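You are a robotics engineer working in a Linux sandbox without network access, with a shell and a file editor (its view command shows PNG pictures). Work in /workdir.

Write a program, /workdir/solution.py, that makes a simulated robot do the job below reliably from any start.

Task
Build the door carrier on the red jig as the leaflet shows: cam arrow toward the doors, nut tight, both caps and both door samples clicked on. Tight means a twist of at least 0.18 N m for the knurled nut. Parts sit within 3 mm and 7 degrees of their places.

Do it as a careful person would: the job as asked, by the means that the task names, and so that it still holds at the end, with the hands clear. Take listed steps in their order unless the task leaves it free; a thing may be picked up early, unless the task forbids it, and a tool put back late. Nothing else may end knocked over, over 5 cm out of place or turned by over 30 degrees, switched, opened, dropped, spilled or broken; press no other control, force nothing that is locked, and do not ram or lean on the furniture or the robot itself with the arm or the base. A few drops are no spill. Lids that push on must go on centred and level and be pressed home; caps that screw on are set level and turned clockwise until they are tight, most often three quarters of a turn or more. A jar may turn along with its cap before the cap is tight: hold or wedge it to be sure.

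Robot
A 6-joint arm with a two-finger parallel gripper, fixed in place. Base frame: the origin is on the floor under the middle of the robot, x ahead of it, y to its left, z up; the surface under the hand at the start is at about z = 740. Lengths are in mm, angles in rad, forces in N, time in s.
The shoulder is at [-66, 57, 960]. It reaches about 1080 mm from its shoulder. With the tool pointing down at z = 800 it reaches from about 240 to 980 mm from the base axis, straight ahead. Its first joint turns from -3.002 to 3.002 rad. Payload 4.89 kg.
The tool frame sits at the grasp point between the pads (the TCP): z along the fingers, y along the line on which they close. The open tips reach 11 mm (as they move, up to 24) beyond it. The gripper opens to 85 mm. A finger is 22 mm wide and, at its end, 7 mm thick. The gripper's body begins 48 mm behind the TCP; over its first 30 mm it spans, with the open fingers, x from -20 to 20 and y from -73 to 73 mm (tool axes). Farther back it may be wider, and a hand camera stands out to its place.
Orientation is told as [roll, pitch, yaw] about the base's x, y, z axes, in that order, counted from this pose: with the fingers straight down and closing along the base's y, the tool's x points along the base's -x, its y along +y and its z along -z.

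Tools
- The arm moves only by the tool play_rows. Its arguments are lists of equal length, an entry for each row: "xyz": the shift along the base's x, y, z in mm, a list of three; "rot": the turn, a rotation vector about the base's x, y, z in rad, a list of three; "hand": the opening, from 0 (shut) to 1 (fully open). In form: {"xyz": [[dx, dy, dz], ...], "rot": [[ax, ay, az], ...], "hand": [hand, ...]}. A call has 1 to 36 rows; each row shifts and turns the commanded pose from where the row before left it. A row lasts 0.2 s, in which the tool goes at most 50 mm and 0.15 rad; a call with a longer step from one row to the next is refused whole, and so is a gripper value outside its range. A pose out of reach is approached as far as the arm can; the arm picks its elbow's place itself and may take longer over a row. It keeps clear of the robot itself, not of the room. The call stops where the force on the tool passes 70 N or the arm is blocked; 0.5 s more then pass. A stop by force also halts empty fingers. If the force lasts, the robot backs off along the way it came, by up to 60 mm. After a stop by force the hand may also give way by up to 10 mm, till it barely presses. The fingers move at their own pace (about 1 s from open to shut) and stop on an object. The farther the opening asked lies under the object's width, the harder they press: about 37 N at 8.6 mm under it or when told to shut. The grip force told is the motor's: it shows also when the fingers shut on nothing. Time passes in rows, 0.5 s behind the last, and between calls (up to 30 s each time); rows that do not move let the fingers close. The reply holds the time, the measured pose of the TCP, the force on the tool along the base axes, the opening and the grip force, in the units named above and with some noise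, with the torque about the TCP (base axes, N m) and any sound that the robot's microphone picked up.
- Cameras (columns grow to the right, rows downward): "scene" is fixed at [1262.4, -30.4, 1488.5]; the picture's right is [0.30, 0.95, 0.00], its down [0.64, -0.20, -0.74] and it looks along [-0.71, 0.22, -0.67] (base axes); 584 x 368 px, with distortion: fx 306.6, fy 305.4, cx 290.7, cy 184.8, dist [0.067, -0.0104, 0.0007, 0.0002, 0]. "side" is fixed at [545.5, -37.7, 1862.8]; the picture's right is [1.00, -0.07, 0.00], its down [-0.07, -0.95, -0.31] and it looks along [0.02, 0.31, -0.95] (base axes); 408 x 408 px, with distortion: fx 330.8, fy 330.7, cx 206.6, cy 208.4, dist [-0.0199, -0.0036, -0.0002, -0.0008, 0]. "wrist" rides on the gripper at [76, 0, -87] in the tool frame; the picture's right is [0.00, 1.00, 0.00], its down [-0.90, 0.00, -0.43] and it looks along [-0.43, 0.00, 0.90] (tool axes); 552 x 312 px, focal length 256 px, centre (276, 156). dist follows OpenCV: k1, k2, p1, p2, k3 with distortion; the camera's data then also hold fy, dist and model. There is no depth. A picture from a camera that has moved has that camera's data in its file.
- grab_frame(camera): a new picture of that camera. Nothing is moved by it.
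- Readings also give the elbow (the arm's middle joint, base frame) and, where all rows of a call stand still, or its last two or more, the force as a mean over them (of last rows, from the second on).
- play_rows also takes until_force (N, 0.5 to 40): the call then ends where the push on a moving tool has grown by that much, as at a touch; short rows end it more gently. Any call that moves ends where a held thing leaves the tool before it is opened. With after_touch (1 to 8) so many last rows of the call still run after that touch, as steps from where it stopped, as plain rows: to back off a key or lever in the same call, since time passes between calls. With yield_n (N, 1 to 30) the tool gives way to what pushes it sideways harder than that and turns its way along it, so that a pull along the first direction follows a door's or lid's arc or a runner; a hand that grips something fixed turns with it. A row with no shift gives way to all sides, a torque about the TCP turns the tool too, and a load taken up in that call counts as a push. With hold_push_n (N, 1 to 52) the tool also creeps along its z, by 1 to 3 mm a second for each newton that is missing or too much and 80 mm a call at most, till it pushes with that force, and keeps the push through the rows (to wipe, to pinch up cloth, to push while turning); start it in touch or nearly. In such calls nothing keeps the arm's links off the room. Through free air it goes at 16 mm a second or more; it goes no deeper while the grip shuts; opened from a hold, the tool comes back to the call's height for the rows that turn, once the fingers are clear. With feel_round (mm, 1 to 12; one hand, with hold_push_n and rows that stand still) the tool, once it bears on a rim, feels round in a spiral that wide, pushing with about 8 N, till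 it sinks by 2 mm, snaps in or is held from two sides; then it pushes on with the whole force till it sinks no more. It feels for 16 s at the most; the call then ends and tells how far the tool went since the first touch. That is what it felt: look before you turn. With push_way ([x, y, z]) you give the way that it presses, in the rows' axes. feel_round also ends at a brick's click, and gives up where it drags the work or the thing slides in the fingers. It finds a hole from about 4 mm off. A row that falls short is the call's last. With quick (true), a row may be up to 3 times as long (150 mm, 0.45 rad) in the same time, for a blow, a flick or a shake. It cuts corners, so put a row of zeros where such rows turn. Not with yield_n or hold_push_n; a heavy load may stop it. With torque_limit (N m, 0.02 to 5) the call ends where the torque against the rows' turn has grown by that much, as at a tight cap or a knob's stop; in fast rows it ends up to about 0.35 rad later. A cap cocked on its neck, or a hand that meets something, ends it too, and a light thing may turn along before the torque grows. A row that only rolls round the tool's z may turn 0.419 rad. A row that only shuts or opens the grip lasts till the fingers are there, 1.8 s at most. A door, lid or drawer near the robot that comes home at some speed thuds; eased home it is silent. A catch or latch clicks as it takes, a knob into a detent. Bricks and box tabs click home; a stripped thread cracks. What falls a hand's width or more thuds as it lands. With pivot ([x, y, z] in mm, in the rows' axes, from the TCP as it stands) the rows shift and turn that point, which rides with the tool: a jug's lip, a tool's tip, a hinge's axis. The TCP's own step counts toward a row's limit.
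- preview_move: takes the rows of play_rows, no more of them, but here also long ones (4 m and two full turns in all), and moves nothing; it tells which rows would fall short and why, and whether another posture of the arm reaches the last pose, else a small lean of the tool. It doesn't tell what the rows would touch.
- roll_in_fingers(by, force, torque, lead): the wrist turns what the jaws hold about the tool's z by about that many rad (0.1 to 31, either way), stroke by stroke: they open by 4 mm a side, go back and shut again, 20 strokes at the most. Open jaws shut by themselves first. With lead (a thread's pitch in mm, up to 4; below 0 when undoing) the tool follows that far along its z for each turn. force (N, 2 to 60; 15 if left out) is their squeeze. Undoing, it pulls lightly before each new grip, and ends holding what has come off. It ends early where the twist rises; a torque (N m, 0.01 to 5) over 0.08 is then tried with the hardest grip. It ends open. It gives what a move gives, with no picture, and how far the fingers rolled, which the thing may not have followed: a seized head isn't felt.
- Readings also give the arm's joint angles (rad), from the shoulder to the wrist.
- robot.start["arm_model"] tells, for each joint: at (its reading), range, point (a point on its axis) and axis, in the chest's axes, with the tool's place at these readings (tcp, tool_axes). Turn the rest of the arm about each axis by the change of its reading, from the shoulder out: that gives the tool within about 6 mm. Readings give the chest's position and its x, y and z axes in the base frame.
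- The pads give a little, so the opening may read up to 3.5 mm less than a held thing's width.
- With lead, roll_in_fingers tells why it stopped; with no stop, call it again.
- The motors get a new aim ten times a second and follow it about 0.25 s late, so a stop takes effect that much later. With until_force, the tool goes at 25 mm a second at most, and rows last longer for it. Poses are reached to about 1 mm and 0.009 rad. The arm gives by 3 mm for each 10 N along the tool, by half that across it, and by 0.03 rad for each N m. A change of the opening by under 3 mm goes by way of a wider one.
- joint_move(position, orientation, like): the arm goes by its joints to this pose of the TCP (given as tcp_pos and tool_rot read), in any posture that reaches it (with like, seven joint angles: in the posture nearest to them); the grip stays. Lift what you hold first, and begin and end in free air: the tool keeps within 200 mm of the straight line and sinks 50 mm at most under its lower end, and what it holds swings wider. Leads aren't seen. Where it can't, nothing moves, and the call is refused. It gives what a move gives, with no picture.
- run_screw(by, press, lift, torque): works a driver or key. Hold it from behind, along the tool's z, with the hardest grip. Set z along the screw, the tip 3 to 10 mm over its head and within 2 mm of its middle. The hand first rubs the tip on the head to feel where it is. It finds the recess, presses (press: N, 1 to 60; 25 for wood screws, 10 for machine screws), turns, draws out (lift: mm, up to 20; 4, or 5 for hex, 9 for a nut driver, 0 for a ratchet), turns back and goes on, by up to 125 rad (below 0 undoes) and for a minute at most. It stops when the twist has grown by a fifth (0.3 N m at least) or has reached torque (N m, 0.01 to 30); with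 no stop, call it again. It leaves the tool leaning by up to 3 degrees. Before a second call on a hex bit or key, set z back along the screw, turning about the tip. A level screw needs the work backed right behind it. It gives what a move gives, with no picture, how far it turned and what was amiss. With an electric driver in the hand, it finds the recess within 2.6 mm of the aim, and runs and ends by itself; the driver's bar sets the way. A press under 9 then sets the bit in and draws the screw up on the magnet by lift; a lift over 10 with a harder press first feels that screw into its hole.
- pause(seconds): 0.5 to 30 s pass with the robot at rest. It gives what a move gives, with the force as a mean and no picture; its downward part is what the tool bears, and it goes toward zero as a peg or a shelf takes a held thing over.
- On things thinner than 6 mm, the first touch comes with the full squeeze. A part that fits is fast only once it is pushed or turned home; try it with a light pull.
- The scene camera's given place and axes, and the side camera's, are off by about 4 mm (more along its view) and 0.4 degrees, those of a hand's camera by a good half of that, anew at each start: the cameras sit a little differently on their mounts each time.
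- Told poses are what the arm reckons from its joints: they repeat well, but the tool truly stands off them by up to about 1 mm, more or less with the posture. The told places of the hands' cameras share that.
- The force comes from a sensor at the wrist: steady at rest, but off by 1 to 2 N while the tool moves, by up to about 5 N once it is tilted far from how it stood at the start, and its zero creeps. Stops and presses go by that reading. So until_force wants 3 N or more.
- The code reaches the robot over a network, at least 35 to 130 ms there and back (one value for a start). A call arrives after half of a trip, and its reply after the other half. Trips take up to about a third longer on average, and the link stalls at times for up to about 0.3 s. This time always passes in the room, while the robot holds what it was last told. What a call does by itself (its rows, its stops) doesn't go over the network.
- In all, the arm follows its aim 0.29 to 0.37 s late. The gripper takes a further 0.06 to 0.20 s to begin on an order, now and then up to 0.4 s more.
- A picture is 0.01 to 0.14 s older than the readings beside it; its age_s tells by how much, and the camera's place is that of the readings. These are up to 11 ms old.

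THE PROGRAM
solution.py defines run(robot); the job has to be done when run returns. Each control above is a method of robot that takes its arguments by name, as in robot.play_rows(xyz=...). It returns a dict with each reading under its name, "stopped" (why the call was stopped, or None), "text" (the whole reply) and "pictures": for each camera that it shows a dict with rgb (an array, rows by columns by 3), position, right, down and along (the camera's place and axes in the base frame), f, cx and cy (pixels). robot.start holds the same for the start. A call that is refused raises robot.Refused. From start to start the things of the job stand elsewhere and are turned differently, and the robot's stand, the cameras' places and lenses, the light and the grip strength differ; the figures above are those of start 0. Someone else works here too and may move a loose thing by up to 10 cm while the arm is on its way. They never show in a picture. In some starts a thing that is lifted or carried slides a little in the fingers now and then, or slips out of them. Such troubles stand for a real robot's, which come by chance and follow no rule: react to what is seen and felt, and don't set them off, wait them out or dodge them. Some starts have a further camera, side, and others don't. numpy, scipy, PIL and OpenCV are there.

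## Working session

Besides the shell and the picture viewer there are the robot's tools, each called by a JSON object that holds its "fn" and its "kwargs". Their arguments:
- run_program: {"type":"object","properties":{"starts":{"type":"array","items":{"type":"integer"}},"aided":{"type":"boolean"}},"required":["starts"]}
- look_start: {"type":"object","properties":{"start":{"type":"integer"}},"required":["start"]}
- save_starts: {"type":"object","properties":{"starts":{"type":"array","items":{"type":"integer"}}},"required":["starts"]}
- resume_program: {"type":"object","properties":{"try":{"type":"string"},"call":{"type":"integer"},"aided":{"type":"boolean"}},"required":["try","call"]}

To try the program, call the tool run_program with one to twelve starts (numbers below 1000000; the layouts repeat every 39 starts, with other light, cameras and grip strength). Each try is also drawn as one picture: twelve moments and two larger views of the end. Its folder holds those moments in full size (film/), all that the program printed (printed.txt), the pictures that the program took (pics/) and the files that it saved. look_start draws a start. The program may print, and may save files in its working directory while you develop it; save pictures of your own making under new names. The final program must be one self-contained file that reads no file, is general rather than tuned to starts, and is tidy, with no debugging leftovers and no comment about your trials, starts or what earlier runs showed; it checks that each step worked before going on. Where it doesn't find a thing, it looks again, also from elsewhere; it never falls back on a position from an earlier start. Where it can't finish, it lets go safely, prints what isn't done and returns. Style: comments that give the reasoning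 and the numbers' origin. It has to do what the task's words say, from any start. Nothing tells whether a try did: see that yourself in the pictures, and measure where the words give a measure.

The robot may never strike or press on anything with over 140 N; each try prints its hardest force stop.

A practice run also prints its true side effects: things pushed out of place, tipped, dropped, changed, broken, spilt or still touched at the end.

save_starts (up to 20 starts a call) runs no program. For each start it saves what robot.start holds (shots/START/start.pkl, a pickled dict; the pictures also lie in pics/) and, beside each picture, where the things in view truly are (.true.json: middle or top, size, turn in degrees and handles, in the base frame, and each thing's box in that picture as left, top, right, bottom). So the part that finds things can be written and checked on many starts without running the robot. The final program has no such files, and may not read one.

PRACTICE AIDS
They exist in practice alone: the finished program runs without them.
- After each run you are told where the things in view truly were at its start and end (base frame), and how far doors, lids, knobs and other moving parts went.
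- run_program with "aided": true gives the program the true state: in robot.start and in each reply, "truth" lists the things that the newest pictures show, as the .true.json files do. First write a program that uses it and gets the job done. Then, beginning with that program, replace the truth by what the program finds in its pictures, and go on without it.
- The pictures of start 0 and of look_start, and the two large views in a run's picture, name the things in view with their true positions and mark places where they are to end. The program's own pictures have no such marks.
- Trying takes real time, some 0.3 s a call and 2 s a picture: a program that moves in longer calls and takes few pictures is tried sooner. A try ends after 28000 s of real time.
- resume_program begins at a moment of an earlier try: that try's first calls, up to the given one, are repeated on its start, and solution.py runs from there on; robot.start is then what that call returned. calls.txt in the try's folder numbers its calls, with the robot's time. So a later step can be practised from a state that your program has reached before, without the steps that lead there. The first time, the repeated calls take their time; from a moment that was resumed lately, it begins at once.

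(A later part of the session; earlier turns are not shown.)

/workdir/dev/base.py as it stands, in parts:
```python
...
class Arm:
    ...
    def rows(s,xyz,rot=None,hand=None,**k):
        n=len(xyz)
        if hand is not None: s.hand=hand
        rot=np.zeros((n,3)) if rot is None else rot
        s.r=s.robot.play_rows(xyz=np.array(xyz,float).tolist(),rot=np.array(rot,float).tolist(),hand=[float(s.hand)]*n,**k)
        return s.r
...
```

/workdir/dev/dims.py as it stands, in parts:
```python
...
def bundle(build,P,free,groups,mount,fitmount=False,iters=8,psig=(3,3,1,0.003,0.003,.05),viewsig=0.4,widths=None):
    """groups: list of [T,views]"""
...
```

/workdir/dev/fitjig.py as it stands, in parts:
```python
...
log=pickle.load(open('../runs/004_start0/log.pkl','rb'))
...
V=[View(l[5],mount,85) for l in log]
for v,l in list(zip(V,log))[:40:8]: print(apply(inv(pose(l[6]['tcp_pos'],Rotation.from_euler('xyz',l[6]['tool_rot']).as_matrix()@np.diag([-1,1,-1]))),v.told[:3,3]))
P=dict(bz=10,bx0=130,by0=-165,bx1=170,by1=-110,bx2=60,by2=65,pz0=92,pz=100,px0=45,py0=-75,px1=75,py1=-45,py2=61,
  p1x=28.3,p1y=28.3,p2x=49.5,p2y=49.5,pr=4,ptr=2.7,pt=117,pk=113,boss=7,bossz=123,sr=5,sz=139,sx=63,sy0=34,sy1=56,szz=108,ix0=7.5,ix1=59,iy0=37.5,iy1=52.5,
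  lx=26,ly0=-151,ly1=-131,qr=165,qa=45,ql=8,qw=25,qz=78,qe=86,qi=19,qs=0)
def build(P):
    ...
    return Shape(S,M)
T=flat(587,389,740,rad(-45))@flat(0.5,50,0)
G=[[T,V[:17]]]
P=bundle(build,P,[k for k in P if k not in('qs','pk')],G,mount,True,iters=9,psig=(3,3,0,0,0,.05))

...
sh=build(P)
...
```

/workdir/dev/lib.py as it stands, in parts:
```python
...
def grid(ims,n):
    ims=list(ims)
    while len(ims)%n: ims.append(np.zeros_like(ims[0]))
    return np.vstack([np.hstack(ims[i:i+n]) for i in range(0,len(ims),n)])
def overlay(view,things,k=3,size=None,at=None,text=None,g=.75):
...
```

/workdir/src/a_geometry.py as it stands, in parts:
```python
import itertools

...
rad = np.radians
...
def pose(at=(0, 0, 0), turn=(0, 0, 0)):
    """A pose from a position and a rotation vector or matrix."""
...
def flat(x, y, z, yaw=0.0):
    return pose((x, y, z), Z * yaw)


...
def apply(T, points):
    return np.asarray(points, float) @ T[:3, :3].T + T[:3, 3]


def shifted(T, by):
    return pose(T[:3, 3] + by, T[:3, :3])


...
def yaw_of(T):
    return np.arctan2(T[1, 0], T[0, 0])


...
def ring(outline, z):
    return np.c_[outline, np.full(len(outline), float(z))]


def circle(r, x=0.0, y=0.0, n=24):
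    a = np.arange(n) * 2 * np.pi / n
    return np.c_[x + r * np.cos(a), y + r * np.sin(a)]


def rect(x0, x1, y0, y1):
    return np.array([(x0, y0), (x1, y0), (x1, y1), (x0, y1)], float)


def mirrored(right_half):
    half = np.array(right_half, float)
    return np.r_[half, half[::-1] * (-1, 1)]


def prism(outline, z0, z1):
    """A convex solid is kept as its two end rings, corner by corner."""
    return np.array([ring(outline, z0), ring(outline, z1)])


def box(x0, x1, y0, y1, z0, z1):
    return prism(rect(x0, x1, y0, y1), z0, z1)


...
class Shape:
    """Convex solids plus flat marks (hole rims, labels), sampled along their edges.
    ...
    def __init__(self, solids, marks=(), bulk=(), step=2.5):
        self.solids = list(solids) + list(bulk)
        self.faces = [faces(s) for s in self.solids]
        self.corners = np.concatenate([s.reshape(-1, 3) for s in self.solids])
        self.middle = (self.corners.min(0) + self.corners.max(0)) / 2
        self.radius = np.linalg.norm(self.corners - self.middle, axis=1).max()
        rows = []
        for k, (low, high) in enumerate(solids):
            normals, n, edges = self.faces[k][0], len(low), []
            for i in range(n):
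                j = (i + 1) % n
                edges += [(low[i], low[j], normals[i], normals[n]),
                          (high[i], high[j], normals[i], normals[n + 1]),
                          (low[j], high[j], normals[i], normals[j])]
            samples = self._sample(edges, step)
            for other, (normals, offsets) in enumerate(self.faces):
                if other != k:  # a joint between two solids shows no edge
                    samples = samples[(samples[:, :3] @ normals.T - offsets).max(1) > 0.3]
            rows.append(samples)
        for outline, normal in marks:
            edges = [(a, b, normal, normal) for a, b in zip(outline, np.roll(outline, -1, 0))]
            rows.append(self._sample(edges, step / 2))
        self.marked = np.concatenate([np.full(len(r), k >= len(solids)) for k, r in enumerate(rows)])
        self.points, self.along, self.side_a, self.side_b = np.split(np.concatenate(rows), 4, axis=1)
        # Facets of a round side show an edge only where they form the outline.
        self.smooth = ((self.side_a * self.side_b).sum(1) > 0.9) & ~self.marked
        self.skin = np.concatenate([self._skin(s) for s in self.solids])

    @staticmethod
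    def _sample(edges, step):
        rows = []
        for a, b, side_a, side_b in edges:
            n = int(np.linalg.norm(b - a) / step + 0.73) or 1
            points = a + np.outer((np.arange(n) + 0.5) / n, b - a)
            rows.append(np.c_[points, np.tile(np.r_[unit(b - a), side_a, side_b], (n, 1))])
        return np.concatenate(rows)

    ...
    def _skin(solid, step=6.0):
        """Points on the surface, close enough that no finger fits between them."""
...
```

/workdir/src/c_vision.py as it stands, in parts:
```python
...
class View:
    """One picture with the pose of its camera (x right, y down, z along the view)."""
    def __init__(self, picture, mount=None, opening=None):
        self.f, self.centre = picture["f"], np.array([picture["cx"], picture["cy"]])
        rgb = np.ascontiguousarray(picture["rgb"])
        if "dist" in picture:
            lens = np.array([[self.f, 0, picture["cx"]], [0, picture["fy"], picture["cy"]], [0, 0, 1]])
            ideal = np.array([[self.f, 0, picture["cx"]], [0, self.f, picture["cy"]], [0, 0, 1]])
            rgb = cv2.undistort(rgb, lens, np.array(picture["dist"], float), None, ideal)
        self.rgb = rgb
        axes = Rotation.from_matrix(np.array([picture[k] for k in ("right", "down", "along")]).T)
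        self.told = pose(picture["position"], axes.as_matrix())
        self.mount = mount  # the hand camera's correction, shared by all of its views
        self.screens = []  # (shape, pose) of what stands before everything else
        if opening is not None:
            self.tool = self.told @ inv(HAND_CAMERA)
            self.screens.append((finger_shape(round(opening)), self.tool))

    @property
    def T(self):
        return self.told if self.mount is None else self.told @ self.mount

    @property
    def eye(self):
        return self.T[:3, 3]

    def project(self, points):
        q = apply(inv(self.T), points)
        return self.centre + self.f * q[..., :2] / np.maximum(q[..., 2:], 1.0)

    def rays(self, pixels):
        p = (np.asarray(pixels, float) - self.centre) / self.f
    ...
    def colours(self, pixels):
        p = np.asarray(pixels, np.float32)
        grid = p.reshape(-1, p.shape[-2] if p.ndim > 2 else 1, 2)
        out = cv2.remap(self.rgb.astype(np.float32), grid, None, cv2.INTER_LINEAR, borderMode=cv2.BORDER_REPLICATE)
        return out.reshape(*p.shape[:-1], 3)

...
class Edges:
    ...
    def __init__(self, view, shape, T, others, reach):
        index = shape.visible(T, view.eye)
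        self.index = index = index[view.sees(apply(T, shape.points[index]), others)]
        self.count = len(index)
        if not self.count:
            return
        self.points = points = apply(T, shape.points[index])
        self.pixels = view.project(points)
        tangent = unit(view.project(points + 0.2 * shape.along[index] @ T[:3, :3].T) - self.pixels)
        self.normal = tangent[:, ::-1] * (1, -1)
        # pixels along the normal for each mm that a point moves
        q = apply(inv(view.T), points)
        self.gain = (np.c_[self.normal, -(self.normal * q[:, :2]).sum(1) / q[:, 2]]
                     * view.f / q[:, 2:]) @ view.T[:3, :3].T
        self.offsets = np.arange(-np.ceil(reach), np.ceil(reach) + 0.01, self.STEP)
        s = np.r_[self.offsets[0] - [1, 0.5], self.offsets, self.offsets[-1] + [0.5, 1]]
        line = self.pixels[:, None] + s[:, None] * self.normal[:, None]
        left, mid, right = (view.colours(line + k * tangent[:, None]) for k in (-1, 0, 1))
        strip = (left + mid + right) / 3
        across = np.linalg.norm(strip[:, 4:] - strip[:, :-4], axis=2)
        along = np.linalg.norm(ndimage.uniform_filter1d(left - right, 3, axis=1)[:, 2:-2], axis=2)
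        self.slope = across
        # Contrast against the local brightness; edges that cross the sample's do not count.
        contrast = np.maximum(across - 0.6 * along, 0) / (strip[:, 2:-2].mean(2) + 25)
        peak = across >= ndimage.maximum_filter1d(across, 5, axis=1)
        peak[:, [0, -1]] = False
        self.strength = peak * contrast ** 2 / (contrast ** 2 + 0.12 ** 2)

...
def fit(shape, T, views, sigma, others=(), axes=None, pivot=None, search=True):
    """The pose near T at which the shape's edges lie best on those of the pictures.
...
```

View /workdir/v/a.png

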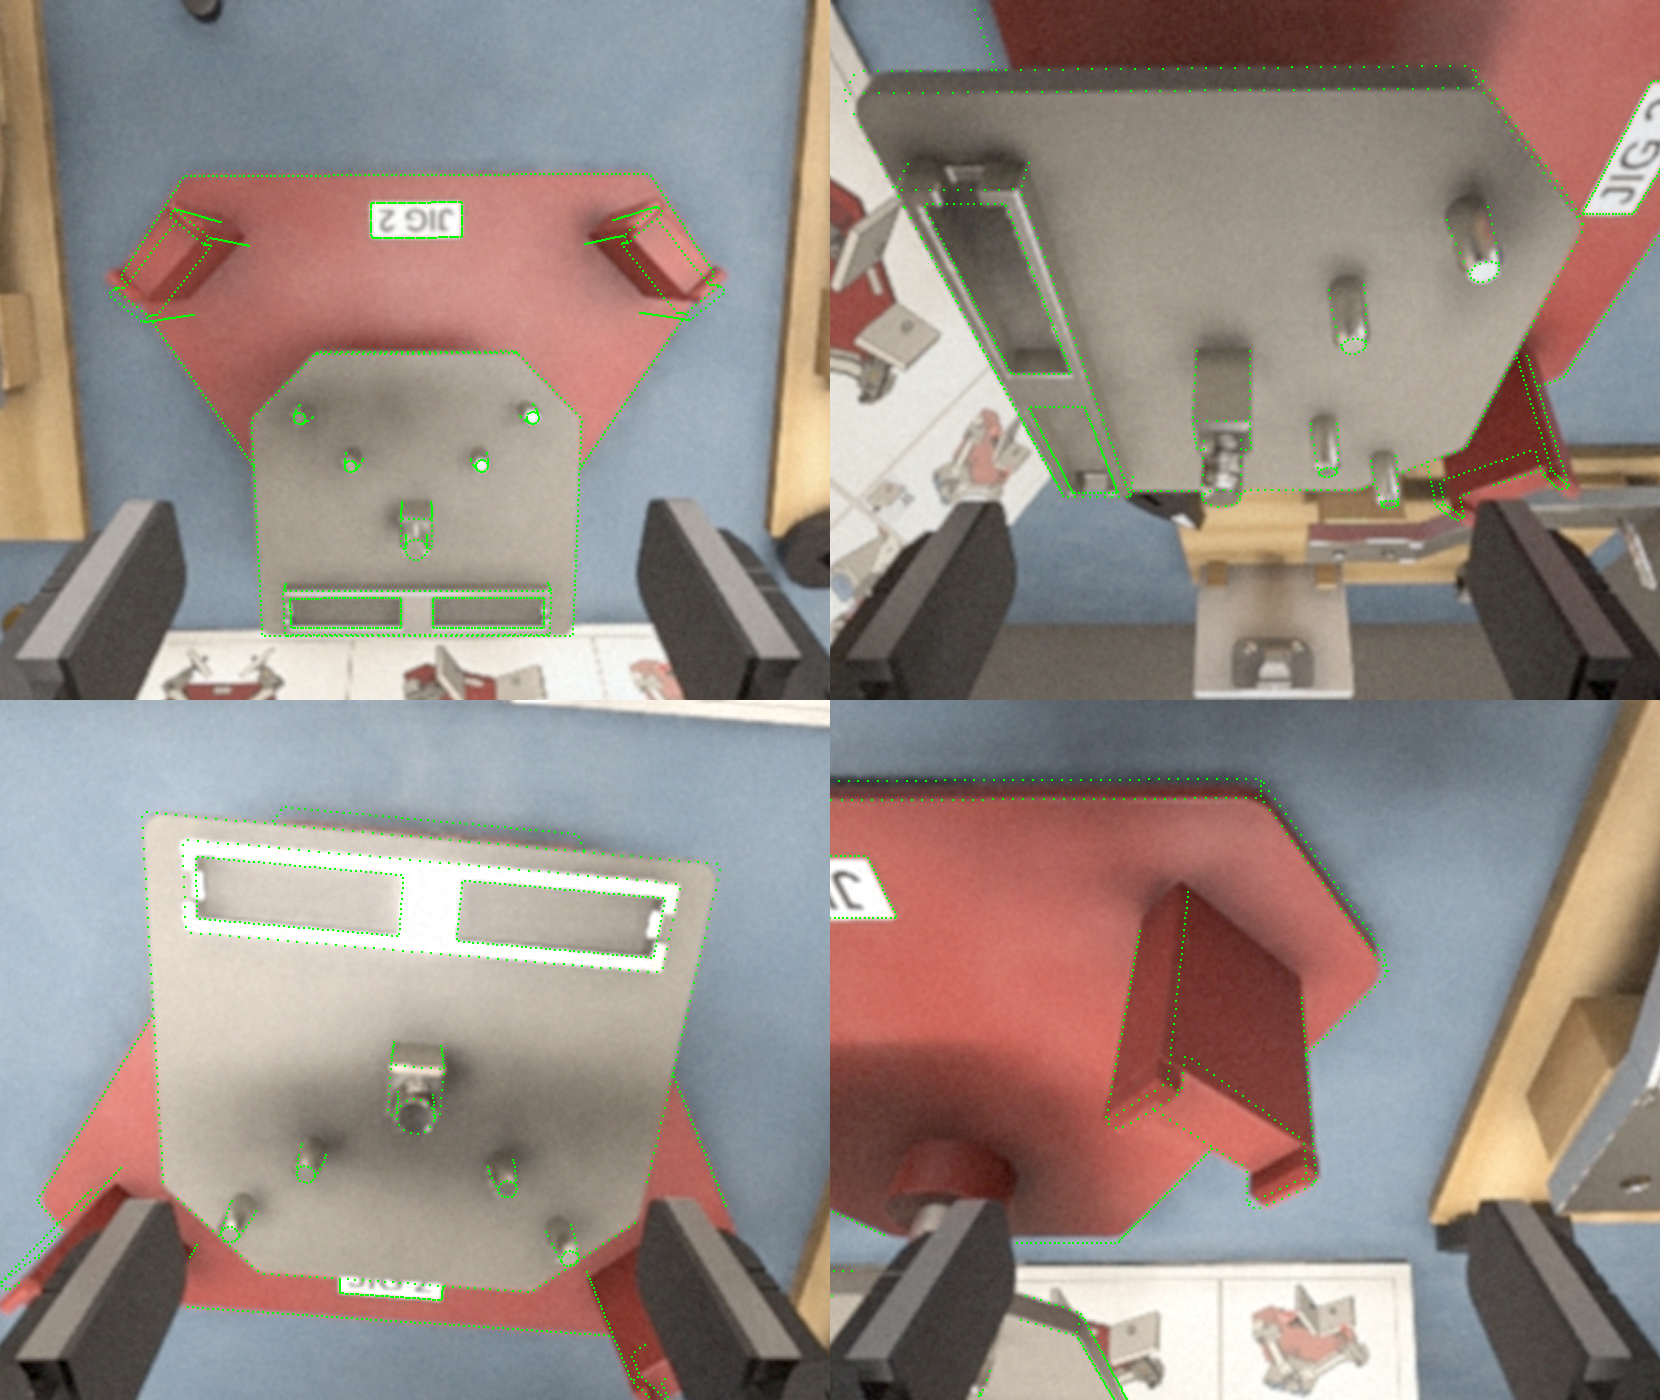

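```bash
cd /workdir/dev; python3 - <<'E'
import re
s=open('fitjig.py').read()
s=s.replace("bz=8,bx0=130,by0=-166,bx1=170,by1=-109,bx2=60,by2=68,pz0=92,pz=100,px0=45,py0=-76,px1=75,py1=-46,py2=60,","bz=10,bx0=130,by0=-165,bx1=170,by1=-110,bx2=60,by2=65,pz0=92,pz=100,px0=45,py0=-75,px1=75,py1=-45,py2=61,")
s=s.replace("p1x=29,p1y=29,p2x=51,p2y=50,pr=4,ptr=2.7,pt=117,pk=112","p1x=28.3,p1y=28.3,p2x=49.5,p2y=49.5,pr=4,ptr=2.7,pt=117,pk=113").replace("sy0=33,sy1=53,szz=113,ix0=7.5,ix1=59,iy0=36,iy1=51","sy0=34,sy1=56,szz=108,ix0=7.5,ix1=59,iy0=37.5,iy1=52.5")
s=s.replace("qr=166,qa=43.5,ql=9,qw=25,qz=72,qe=84,qi=19,qs=0","qr=165,qa=45,ql=8,qw=25,qz=78,qe=86,qi=19,qs=0").replace("flat(0,51.5,0)","flat(0.5,50,0)")
s=s.replace("mount=np.eye(4)","mount=pickle.load(open('mount0.pkl','rb'))").replace("bundle(build,P,list(P),","bundle(build,P,[k for k in P if k not in('qs','pk')],").replace("iters=12","iters=9")
s=s.replace("print([v.off for v in V[:17]])","")
s=s[:s.index("cv2.imwrite")]+"cv2.imwrite('../v/a.png',grid([overlay(V[i],[(sh,G[0][0])],2.5)[100:600,375:1005] for i in (0,14,15)],3))"
open('fitjig.py','w').write(s)
E
python3 fitjig.py | tail -4
cat > fitparts.py <<'E'
from dims import *; import pickle
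log=pickle.load(open('../runs/004_start0/log.pkl','rb'))
mount=pickle.load(open('mount0.pkl','rb'))
V=[View(l[5],mount,85) for l in log]
def sweep(side,y0,y1): 
    side=np.array(side,float);return np.array([np.c_[side[:,0],np.full(len(side),y),side[:,1]] for y in (y0,y1)])
# arm: origin under the inner hole, x toward the pivot pin
def arm(P):
    g=types.SimpleNamespace(**P)
    S=[box(g.x0,g.k0,-g.w,g.w,g.t-g.th,g.t),sweep([(g.k0,g.t-g.th),(g.k1,g.l-g.th),(g.k1,g.l),(g.k0,g.t)],-g.w,g.w),box(g.k1,g.x1,-g.w,g.w,g.l-g.th,g.l),
       box(g.f0,g.x1,-g.w,g.w,g.l,g.ft),prism(circle(g.pr,g.px,0,16),g.l,g.pt-4),np.array([ring(circle(g.pr,g.px,0,16),g.pt-4),ring(circle(g.ptr,g.px,0,16),g.pt)])]
    M=[(ring(circle(g.hr,0,0),g.t),Z),(ring(circle(g.hr,g.h2,0),g.t),Z)]
    return Shape(S,M)
P=dict(x0=-21,k0=48,k1=110,x1=204,w=18,t=12,th=12,l=-10,f0=200,ft=11,pr=4,px=183,pt=36,ptr=2.7,hr=4.6,h2=30)
G=[[flat(685,147,784,rad(-135))@flat(-91.5,0,0),V[17:27]]]
P=bundle(arm,P,list(P),G,mount,psig=(3,3,0,0,0,.05));ims=[overlay(V[i],[(arm(P),G[0][0])],2.5)[150:550,250:1100] for i in (18,20,24,26)]
cv2.imwrite('../v/b.png',grid(ims,2))
# holder: origin under the hole, x toward the socket
def holder(P):
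    g=types.SimpleNamespace(**P)
    S=[box(g.x0,g.x1,-g.w,g.w,0,g.t),box(g.s0,g.s1,-g.sw,-g.w,g.sz0,g.sz1)]
    M=[(ring(circle(g.hr),g.t),Z),(ring(circle(g.dr,g.dx),g.t),Z),(ring(rect(g.a0,g.a1,-g.aw,g.aw),g.t),Z),(ring(rect(g.b0,g.b1,-g.aw,g.aw),g.t),Z),
      (np.array([(g.x1,-g.ow,g.o0),(g.x1,g.ow,g.o0),(g.x1,g.ow,g.o1),(g.x1,-g.ow,g.o1)]),X)]
    return Shape(S,M)
P=dict(x0=-20,x1=62,w=15,t=27,s0=3,s1=59,sw=30,sz0=2,sz1=22,hr=4,dr=7,dx=45.5,a0=13,a1=19,b0=22,b1=28,aw=8.5,ow=11,o0=3,o1=23)
G=[[flat(746,-10,752,rad(45))@flat(-20.6,6,0),V[27:35]]]
P=bundle(holder,P,list(P),G,mount,psig=(3,3,0,0,0,.05));ims=[overlay(V[i],[(holder(P),G[0][0])],3,(480,480)) for i in (28,29,30,32,33,34)]
def door(P):
    g=types.SimpleNamespace(**P)
    S=[box(-g.w,g.w,-g.th,0,0,g.t),box(-g.mw,g.mw,0,g.mt,g.m0,g.m1),box(-g.bw,g.bw,g.mt,g.bl,g.b0,g.b1),box(-g.tw,g.tw,g.bl,g.tk,g.t0,g.t1),
      np.array([[(-g.tw,g.tk,g.t0),(g.tw,g.tk,g.t0),(g.tw,g.tk,g.t1),(-g.tw,g.tk,g.t1)],[(-g.tw+g.c,g.tl,g.t0+g.cz),(g.tw-g.c,g.tl,g.t0+g.cz),(g.tw-g.c,g.tl,g.t1-g.cz),(-g.tw+g.c,g.tl,g.t1-g.cz)]])]
    return Shape(S)
P=dict(w=60,th=17,t=100,mw=33,mt=4,m0=60,m1=96,bw=12,bl=24,b0=74,b1=98,tw=10,tk=44,tl=50,t0=76,t1=95,c=4,cz=4)
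G=[[flat(872,147,752,rad(45))@flat(0,-8,0),[V[i] for i in (35,36,38,39,40,41,42)]]]
P=bundle(door,P,list(P),G,mount,psig=(3,3,0,0,0,.05),iters=12);ims+=[overlay(V[i],[(door(P),G[0][0])],3,(480,480),at=apply(G[0][0],(0,20,85))) for i in (35,36,38,39,40,41)]
cv2.imwrite('../v/c.png',grid(ims,4))
E
python3 fitparts.py
```

```text
rms 0.3339904636768753 score 0.6379105198536084
{'bz': 10.87, 'bx0': 129.79, 'by0': -165.0, 'bx1': 169.7, 'by1': -110.0, 'bx2': 60.52, 'by2': 63.96, 'pz0': 92.69, 'pz': 99.77, 'px0': 44.78, 'py0': -75.22, 'px1': 74.68, 'py1': -45.31, 'py2': 61.41, 'p1x': 28.26, 'p1y': 28.5, 'p2x': 49.46, 'p2y': 49.69, 'pr': 3.96, 'ptr': 2.61, 'pt': 117.12, 'boss': 6.79, 'bossz': 122.12, 'sr': 4.74, 'sz': 138.46, 'sx': 61.76, 'sy0': 33.62, 'sy1': 55.77, 'szz': 108.42, 'ix0': 7.4, 'ix1': 58.7, 'iy0': 37.22, 'iy1': 52.07, 'lx': 25.52, 'ly0': -150.14, 'ly1': -131.01, 'qr': 169.41, 'qa': 45.05, 'ql': 8.8, 'qw': 24.56, 'qz': 77.24, 'qe': 84.04, 'qi': 18.62}
mount [ 1.66 -1.07  2.36] [ 0.08 -0.2   0.24]
pose [622.7 423.9 740. ] [ -0.    -0.   -45.02]
rms 0.3430649549855641 score 0.6395470263848203
{'x0': -20.46, 'k0': 48.21, 'k1': 110.41, 'x1': 203.35, 'w': 18.01, 't': 12.59, 'th': 12.52, 'l': -9.39, 'f0': 200.32, 'ft': 11.8, 'pr': 3.88, 'px': 182.09, 'pt': 36.42, 'ptr': 2.62, 'hr': 4.39, 'h2': 29.98}
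mount [ 1.66 -1.07  2.36] [ 0.08 -0.2   0.24]
pose [749.77 211.64 784.  ] [   0.   -0. -135.]
rms 0.3579816684379238 score 0.5474520917298974
{'x0': -19.92, 'x1': 60.74, 'w': 15.54, 't': 27.0, 's0': 4.19, 's1': 58.93, 'sw': 28.53, 'sz0': -0.14, 'sz1': 22.78, 'hr': 3.8, 'dr': 7.04, 'dx': 44.97, 'a0': 13.95, 'a1': 19.85, 'b0': 22.96, 'b1': 28.93, 'aw': 8.39, 'ow': 11.15, 'o0': 0.48, 'o1': 19.45}
mount [ 1.66 -1.07  2.36] [ 0.08 -0.2   0.24]
pose [727.34 -20.2  752.  ] [ 0.   -0.   45.02]
rms 0.33934016813333573 score 0.5925105634233513
{'w': 59.84, 'th': 17.73, 't': 99.67, 'mw': 31.45, 'mt': 4.58, 'm0': 62.14, 'm1': 95.1, 'bw': 12.51, 'bl': 24.46, 'b0': 75.67, 'b1': 97.83, 'tw': 10.25, 'tk': 43.74, 'tl': 50.1, 't0': 78.99, 't1': 94.06, 'c': 4.2, 'cz': 3.99}
mount [ 1.66 -1.07  2.36] [ 0.08 -0.2   0.24]
pose [877.06 141.05 752.  ] [-0.   -0.   44.94]
```

View /workdir/v/b.png

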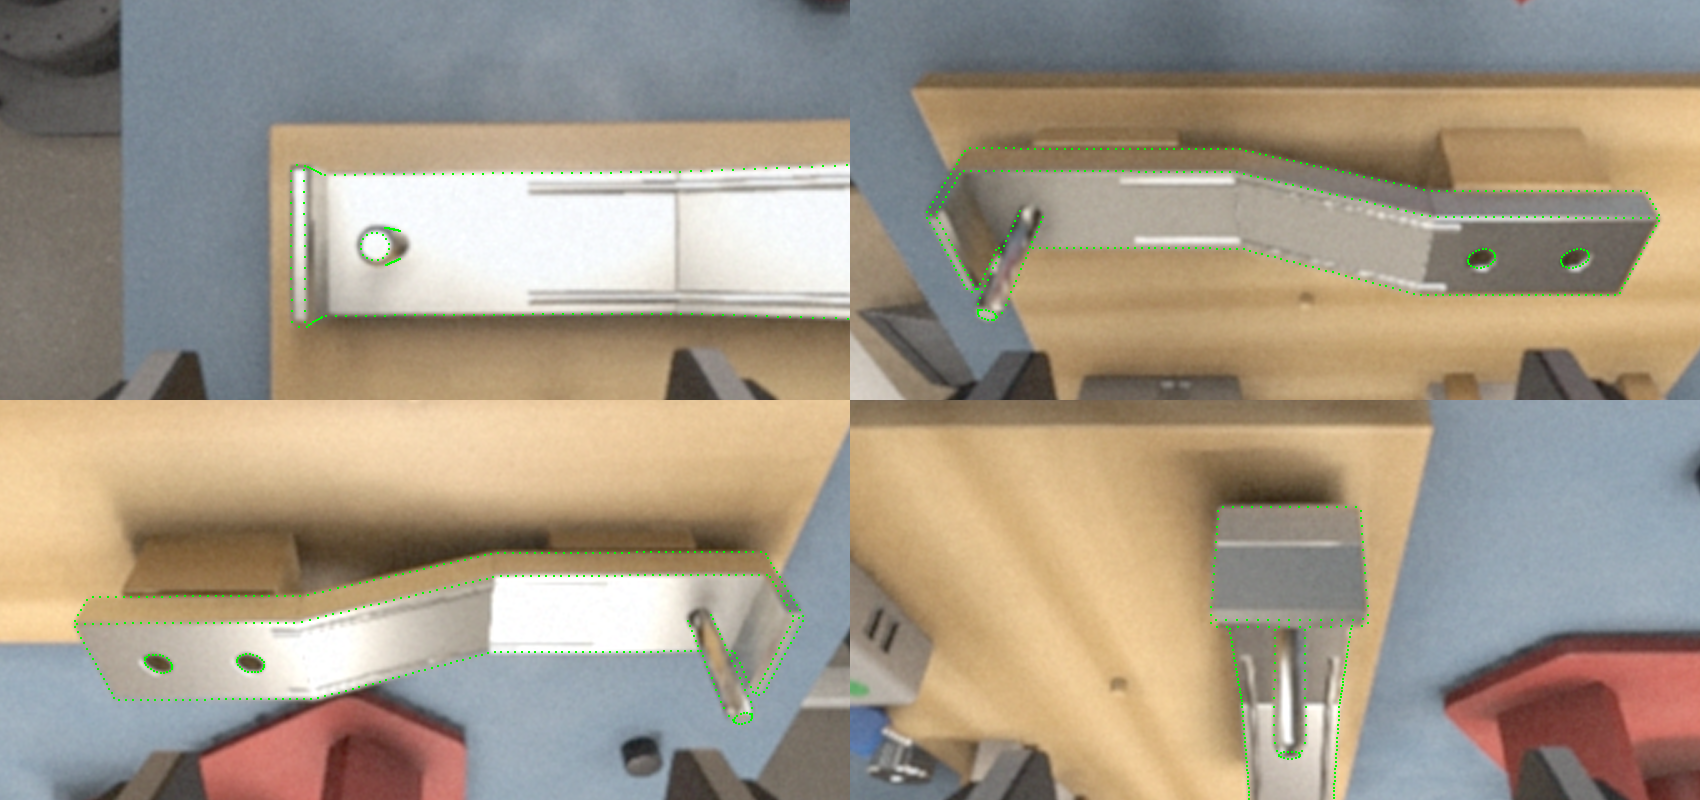

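View /workdir/v/c.png

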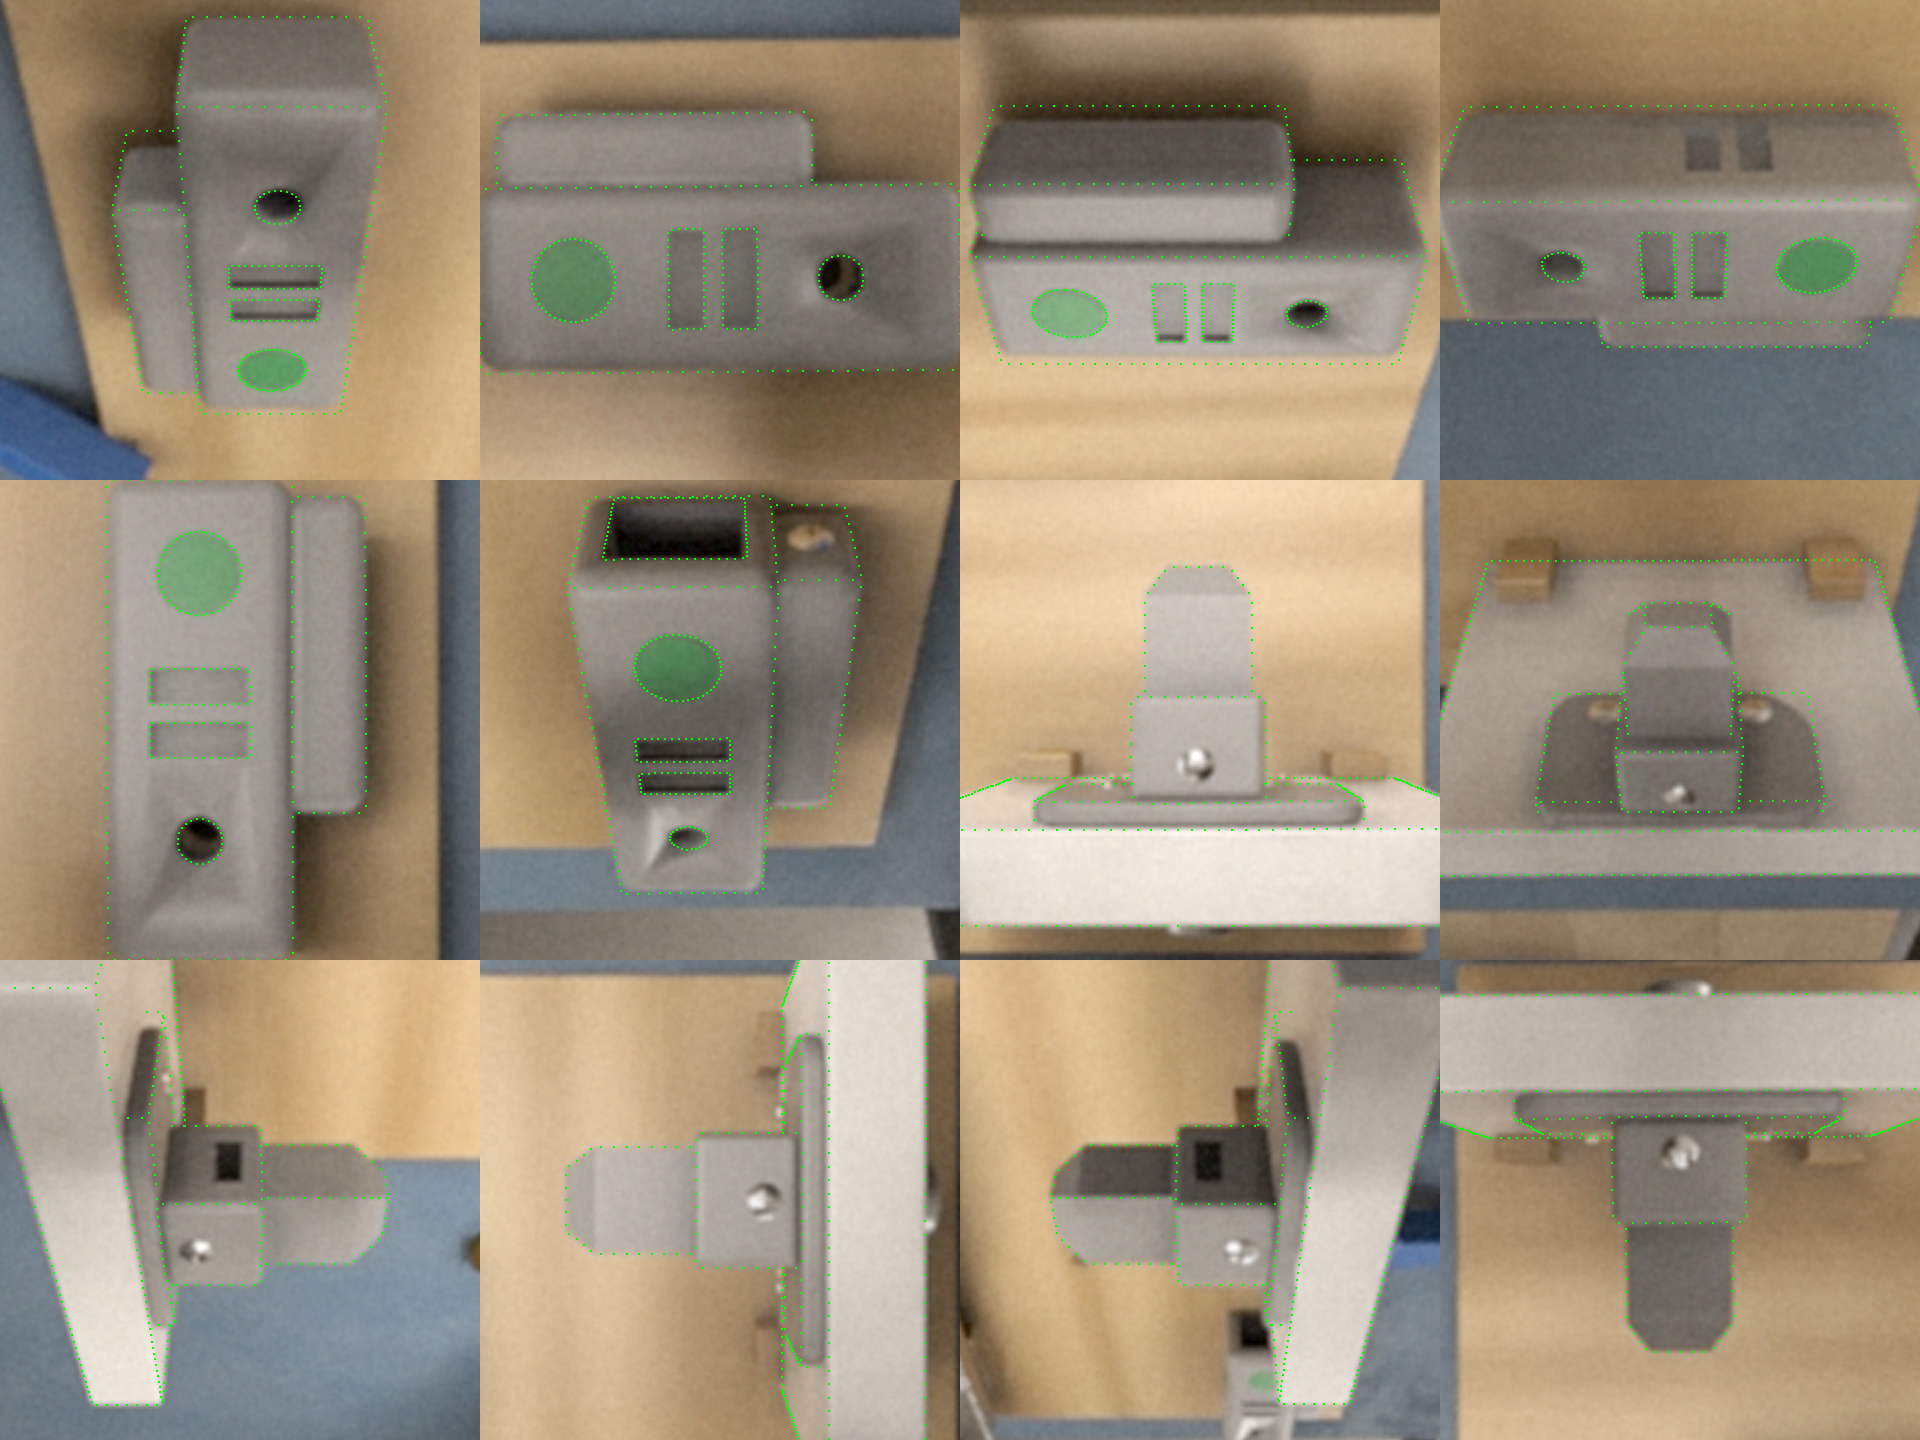

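```bash
cd /workdir/src; sed -i 's/^import itertools$/import functools\nimport itertools/' a_geometry.py
cat > b_shapes.py <<'E'


# ======================================================================================
# The things of the job. Sizes in mm, measured on close pictures from several sides.
# Each shape's origin lies on its underside, under the hole or pin that locates it.
# ======================================================================================

def rod(r, x, y, z0, z1):
    return prism(circle(r, x, y, 16), z0, z1)


def pin(x, y, z0, z1):
    """An 8 mm pin whose last 4 mm taper."""
    return [rod(4, x, y, z0, z1 - 4), np.array([ring(circle(4, x, y, 16), z1 - 4), ring(circle(2.6, x, y, 16), z1)])]


def swept(profile, y0, y1):
    """A profile given in x and z, drawn out along y."""
    x, z = np.array(profile, float).T
    return np.array([np.c_[x, np.full(len(x), y), z] for y in (y0, y1)])


def rounded_box(x0, x1, y0, y1, z0, z1, r=2.5):
    """Rounded long edges count only where they form the outline, hence the fine facets."""
    a = rad([0, 22.5, 45, 67.5, 90])
    section = np.concatenate([np.c_[y + r * np.cos(a + k * np.pi / 2), z + r * np.sin(a + k * np.pi / 2)]
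                              for k, (y, z) in enumerate([(y1 - r, z1 - r), (y0 + r, z1 - r),
                                                          (y0 + r, z0 + r), (y1 - r, z0 + r)])])
    return np.array([np.c_[np.full(len(section), x), section] for x in (x0, x1)])


def on_top(outline, z):
    return ring(outline, z), Z


def arm_seat(side):
    """An arm's place on the jig: on pins 40 and 70 mm from the stud, 45 degrees off the middle."""
    return flat(0, 0, 100, rad(-90 + 45 * side)) @ flat(40, 0, 0)


def jig_shape():
    """Origin: on the table under the stud; the doors come at -y, the dampers at +y."""
    solids = [prism(mirrored([(129.8, -165), (169.7, -110), (60.5, 64)]), 0, 10.9),
              prism(mirrored([(44.8, -75.2), (74.7, -45.3), (74.7, 61.4)]), 92.6, 99.9),
              box(-6.8, 6.8, -6.8, 6.8, 99.9, 122.1), rod(4.75, 0, 0, 122.1, 138.5),
              box(-61.8, 61.8, 33.6, 55.8, 99.9, 108.4)]
    marks = [on_top(rect(-25.5, 25.5, -150.1, -131), 10.9)]
    for side in (-1, 1):
        marks.append(on_top(rect(7.4 * side, 58.7 * side, 37.2, 52.1), 108.4))
        on_arm = pin(0, 0, -0.1, 17.1) + pin(30, 0, -0.1, 17.1) + [
            box(120.6, 138.2, -24.6, 24.6, -89.1, -22.5),
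            box(120.6, 138.2, 18.6, 24.6, -22.5, -16), box(120.6, 138.2, -24.6, -18.6, -22.5, -16)]
        solids += [apply(arm_seat(side), s) for s in on_arm]
    return Shape(solids, marks, bulk=[rod(22, 0, 0, 10.9, 92.6)], step=4)


def board_shape(side):
    """side is +1 for the right board and -1 for the left, its mirror image."""
    fittings = [box(-97, -61, 11, 59, 12, 44), box(-97, -61, -129, -78, 12, 22), rod(3, -6.5, -30.5, 12, 18)]
    fittings += [box(x, x + 7, y, y + 16, 12, 33) for x in (53.5, 79) for y in (41, 133)]
    return Shape([box(-115, 115, -165, 165, 0, 12)], bulk=[s * (side, 1, 1) for s in fittings], step=6)


def holder_shape(side):
    """The socket opens toward +x; the side block of the right holder lies at -y."""
    mouth = np.array([(61.2, -11.1, 3.5), (61.2, 11.1, 3.5), (61.2, 11.1, 19.6), (61.2, -11.1, 19.6)])
    return Shape([rounded_box(-20.2, 61.2, -15.9, 15.9, 0, 27),
                  rounded_box(4, 59, -28.9, -15.9, 2.5, 23.2) * (1, side, 1)],
                 [on_top(circle(3.8), 27), on_top(circle(7, 45), 27), on_top(rect(14, 19.9, -8.4, 8.4), 27),
                  on_top(rect(23, 28.9, -8.4, 8.4), 27), (mouth, X)])


def door_shape():
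    """The panel's back lies at y = 0; the tongue points along +y, its middle at z = 86.5."""
    taper = np.array([[(-w, y, 86.5 - h), (w, y, 86.5 - h), (w, y, 86.5 + h), (-w, y, 86.5 + h)]
                      for w, y, h in ((10.25, 43.7, 7.5), (6.05, 50.1, 3.5))])
    plate = swept([(31.5, 95.3), (-31.5, 95.3), (-31.5, 70), (-24, 62), (24, 62), (31.5, 70)], 0, 4.6)
    knob = swept(circle(10, 0, 49, 12), -35.5, -17.8)
    return Shape([box(-59.9, 59.9, -17.8, 0, 0, 99.8), plate, box(-12.5, 12.5, 4.6, 24.5, 75.5, 97.8),
                  box(-10.25, 10.25, 24.5, 43.7, 79, 94), taper], bulk=[knob], step=3)


def cam_shape():
    """A disc drawn out to a nose along +x, which carries the arrow."""
    a = rad(np.linspace(52, 308, 27))
    outline = np.r_[27.5 * np.c_[np.cos(a), np.sin(a)], [(41.5, -1.6), (41.5, 1.6)]]
    return Shape([prism(outline, 0, 12)], [on_top(rect(-7.3, 7.3, -7.3, 7.3), 12),
                                           on_top([(23, -7), (37, 0), (23, 7)], 12)])


def washer_shape(r, height, hole):
    return Shape([prism(circle(r, n=32), 0, height)],
                 [on_top(circle(hole), height), (ring(circle(hole), 0), -Z)])


LEAFLET_SLOPE = pose((0, 0, 9), X * rad(60))  # an A3 sheet that leans back by 30 degrees
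SHAPES = {
    "jig": jig_shape(),
    "left board": board_shape(-1),
    "right board": board_shape(1),
    "leaflet": Shape([apply(LEAFLET_SLOPE, box(-210, 210, 0, 297, -2, 0))],
                     bulk=[np.array([[(x, 2, 0), (x, 200, 0), (x, 125, 215)] for x in (-200, 200)], float)], step=8),
    "arm": Shape([box(-20.5, 48.2, -18, 18, 0, 12.5),
                  swept([(48.2, 0), (110.4, -22), (110.4, -9.5), (48.2, 12.5)], -18, 18),
                  box(110.4, 203.4, -18, 18, -22, -9.5), box(200.3, 203.4, -18, 18, -9.5, 11.8),
                  *pin(182, 0, -9.5, 36.4)],
                 [on_top(circle(4.4), 12.5), on_top(circle(4.4, 30), 12.5)], step=3),
    "left holder": holder_shape(-1),
    "right holder": holder_shape(1),
    "door": door_shape(),
    "damper": Shape([box(-25, 25, -7, 7, 0, 19),
                     np.array([np.c_[np.full(16, x), circle(2.5, 0, 9.5, 16)] for x in (25, 38)])], step=2),
    "cam": cam_shape(),
    "nut": washer_shape(16.7, 15, 5),
    "bush": washer_shape(13, 8, 4.6),
    "cap": Shape([prism(circle(10, n=32), 0, 14)], [(ring(circle(4), 0), -Z)]),
}


# The hand. Its camera sits in the tool frame as the robot's description gives it.
HAND_CAMERA = pose((75.6, 0, -87), np.array([(0, 1, 0), (-0.9027, 0, -0.4303), (-0.4303, 0, 0.9027)]).T)
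FULL_OPENING = 85.0


def tip_reach(opening):
    """How far the tips stand beyond the TCP: they ride on links of 57 mm (11 open, 24 shut)."""
    return np.sqrt(57.05 ** 2 - (opening / 2 - 5.2) ** 2) - 32.6


@functools.lru_cache(None)
def finger_shape(opening):
    """What the fingers hide in the hand camera's picture, with a millimetre to spare."""
    h, tip = opening / 2, tip_reach(opening)
    one = [box(-12, 12, h - 1, h + 8, tip - 38, tip + 1), box(-10, 10, h + 7, h + 15, tip - 38, tip - 4),
           box(-16, 16, h - 1, h + 20, tip - 58, tip - 36), box(-15, 15, h + 15, h + 36, tip - 56, tip - 37),
           np.array([ring(rect(-15, 15, h + 15, h + 36), tip - 45), ring(rect(-15, 15, 45, 75), -70)])]
    return Shape([], bulk=one + [s * (1, -1, 1) for s in one])


def hand_boxes(opening, shut=None):
    """Boxes (low and high corners, y >= 0 half) round the hand while it shuts down to `shut`."""
    shut = opening if shut is None else shut
    h, inner, high, low = opening / 2, shut / 2, tip_reach(opening), tip_reach(shut)
    return np.array([
        [(-11, inner, high - 8), (11, h + 7.5, low)],  # tips
        [(-11, inner, high - 38), (11, h + 14, low - 6)],  # fingers
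        [(-16, inner, high - 58), (16, h + 32, low - 36)],  # knuckles
        [(-19, -9, -50), (19, min(h + 44, 74), low - 52)],  # links
        [(-30, -9, -90), (30, 46, -50)], [(-19, -9, -90), (19, 74, -48)],  # body
        [(-43, -9, -290), (43, 45, -85)],  # flange and wrist
        [(40, -9, -130), (108, 20, -72)], [(-60, -9, -128), (-30, 25, -76)],  # camera, cable box
    ], float)
E
python3 - <<'E'
s=open('a_geometry.py').read()
s=s.replace("""        rows = []
        for k, (low, high) in enumerate(solids):""","""        rows, marked = [np.zeros((0, 12))], []
        for k, (low, high) in enumerate(solids):""")
s=s.replace("""            rows.append(samples)
""","""            rows.append(samples)
        unmarked = sum(map(len, rows))
""").replace("rows, marked = [np.zeros((0, 12))], []","rows = [np.zeros((0, 12))]")
s=s.replace("""        self.marked = np.concatenate([np.full(len(r), k >= len(solids)) for k, r in enumerate(rows)])
        self.points, self.along, self.side_a, self.side_b = np.split(np.concatenate(rows), 4, axis=1)
""","""        self.points, self.along, self.side_a, self.side_b = np.split(np.concatenate(rows), 4, axis=1)
        self.marked = np.arange(len(self.points)) >= unmarked
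""")
s=s.replace("""        self.skin = np.concatenate([self._skin(s) for s in self.solids])
""","""
    @functools.cached_property
    def skin(self):
        return np.concatenate([self._skin(s) for s in self.solids])
""")
s=s.replace("""            n = int(np.linalg.norm(b - a) / step + 0.73) or 1""","""            n = max(1, round(np.linalg.norm(b - a) / step))""")
open('a_geometry.py','w').write(s)
s=open('c_vision.py').read()
s=s.replace("""        out = cv2.remap(self.rgb.astype(np.float32), grid,""","""        out = cv2.remap(self.levels, grid,""").replace("        self.rgb = rgb\n","        self.rgb = rgb\n").replace("""    @property
    def T(self):""","""    @property
    def levels(self):
        return self.rgb.astype(np.float32)

    @property
    def T(self):""")
s=s.replace("left, mid, right = (view.colours(line + k * tangent[:, None]) for k in (-1, 0, 1))","left, mid, right = view.colours([line + k * tangent[:, None] for k in (-1, 0, 1)])")
open('c_vision.py','w').write(s)
E
cd ../dev; cat > fitsmall.py <<'E'
from dims import *; import pickle, truth
def damper(P):
    g=types.SimpleNamespace(**P)
    return Shape([box(-g.l,g.l,-g.w,g.w,0,19),np.array([np.c_[np.full(16,x),circle(g.r,0,g.z,16)] for x in (g.l,g.e)])],step=2)
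def cam(P):
    g=types.SimpleNamespace(**P)
    a=rad(np.linspace(g.a,360-g.a,27))
    return Shape([prism(np.r_[27.5*np.c_[np.cos(a),np.sin(a)],[(g.n,-g.nw),(g.n,g.nw)]],0,12)],[on_top(rect(-g.h,g.h,-g.h,g.h),12),on_top([(g.t0,-g.tw),(g.t1,0),(g.t0,g.tw)],12)])
wash=lambda P: washer_shape(P['r'],P['h'],P['hole'])
jobs={'damper':(damper,dict(l=25,w=7,r=2.5,z=9.5,e=38),[(3,0),(27,0)]),'cam':(cam,dict(a=52,n=41.5,nw=1.6,h=7.3,t0=23,t1=37,tw=7),[(37,6),(27,8)]),
 'bush':(wash,dict(r=13,h=8,hole=4.6),[(37,2),(27,2)]),'nut':(wash,dict(r=16.7,h=15,hole=5),[(37,12)]),'cap':(wash,dict(r=10,h=14,hole=8.5),[(37,10),(3,6)])}
ims=[]
for kind,(build,P,where) in jobs.items():
    G=[]
    for s,i in where:
        log=pickle.load(open(f'../runs/005_start{s}/log.pkl','rb'))
        V=[View(l[5],np.eye(4),85) for l in log[i:i+2] if np.linalg.norm(l[5]['position']-l[1])<200];c=log[i][1];sh=build(P)
        best=max((fit(sh,shifted(flat(0,0,0,y)@flat(*-sh.middle),c),V,(2,2,2,0,0,.1)) for y in rad(np.arange(0,360,15 if kind in('cam','damper') else 360))),key=lambda f:f.score)
        print(kind,s,best.score,np.degrees(yaw_of(best.T)));G.append([best.T,V])
    P=bundle(build,P,[k for k in P if k not in('h',) or kind=='cam'],G,np.eye(4),psig=(2,2,2,0,0,.05),viewsig=1.)
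    ims+=[overlay(v,[(build(P),T)],3,(380,380),g=.6) for T,V in G for v in V][:3]
cv2.imwrite('../v/a.png',grid(ims,5))
E
python3 fitsmall.py | grep -v -e mount -e pose
```

```text
damper 3 0.5076070785672996 22.364950211379274
damper 27 0.45677367046696 -44.198145944294254
rms 0.40736401999929206 score 0.5737474837837715
{'l': 24.38, 'w': 6.47, 'r': 0.99, 'z': 6.88, 'e': 37.34}
cam 37 0.40141005450183187 110.9554905141723
cam 27 0.7831504074377125 61.130069362809834
rms 0.32636647309111666 score 0.5254416310387654
{'a': 53.56, 'n': 40.43, 'nw': 1.67, 'h': 7.18, 't0': 21.64, 't1': 37.06, 'tw': 7.3}
bush 37 0.6670053948961748 -0.4977674283962535
bush 27 0.6421595293871923 -0.3327297689538885
rms 0.3888070772871077 score 0.5887463196921111
{'r': 13.05, 'hole': 4.93}
nut 37 0.5649087903167528 -0.6824871486728472
rms 0.4017416487906785 score 0.6391690626493958
{'r': 17.01, 'hole': 5.84}
cap 37 0.6221955658580284 0.6793777976773949
cap 3 0.6964721838386745 -0.10278202791097082
rms 0.4927477186741465 score 0.580855749638119
{'r': 9.47, 'hole': 9.17}
```

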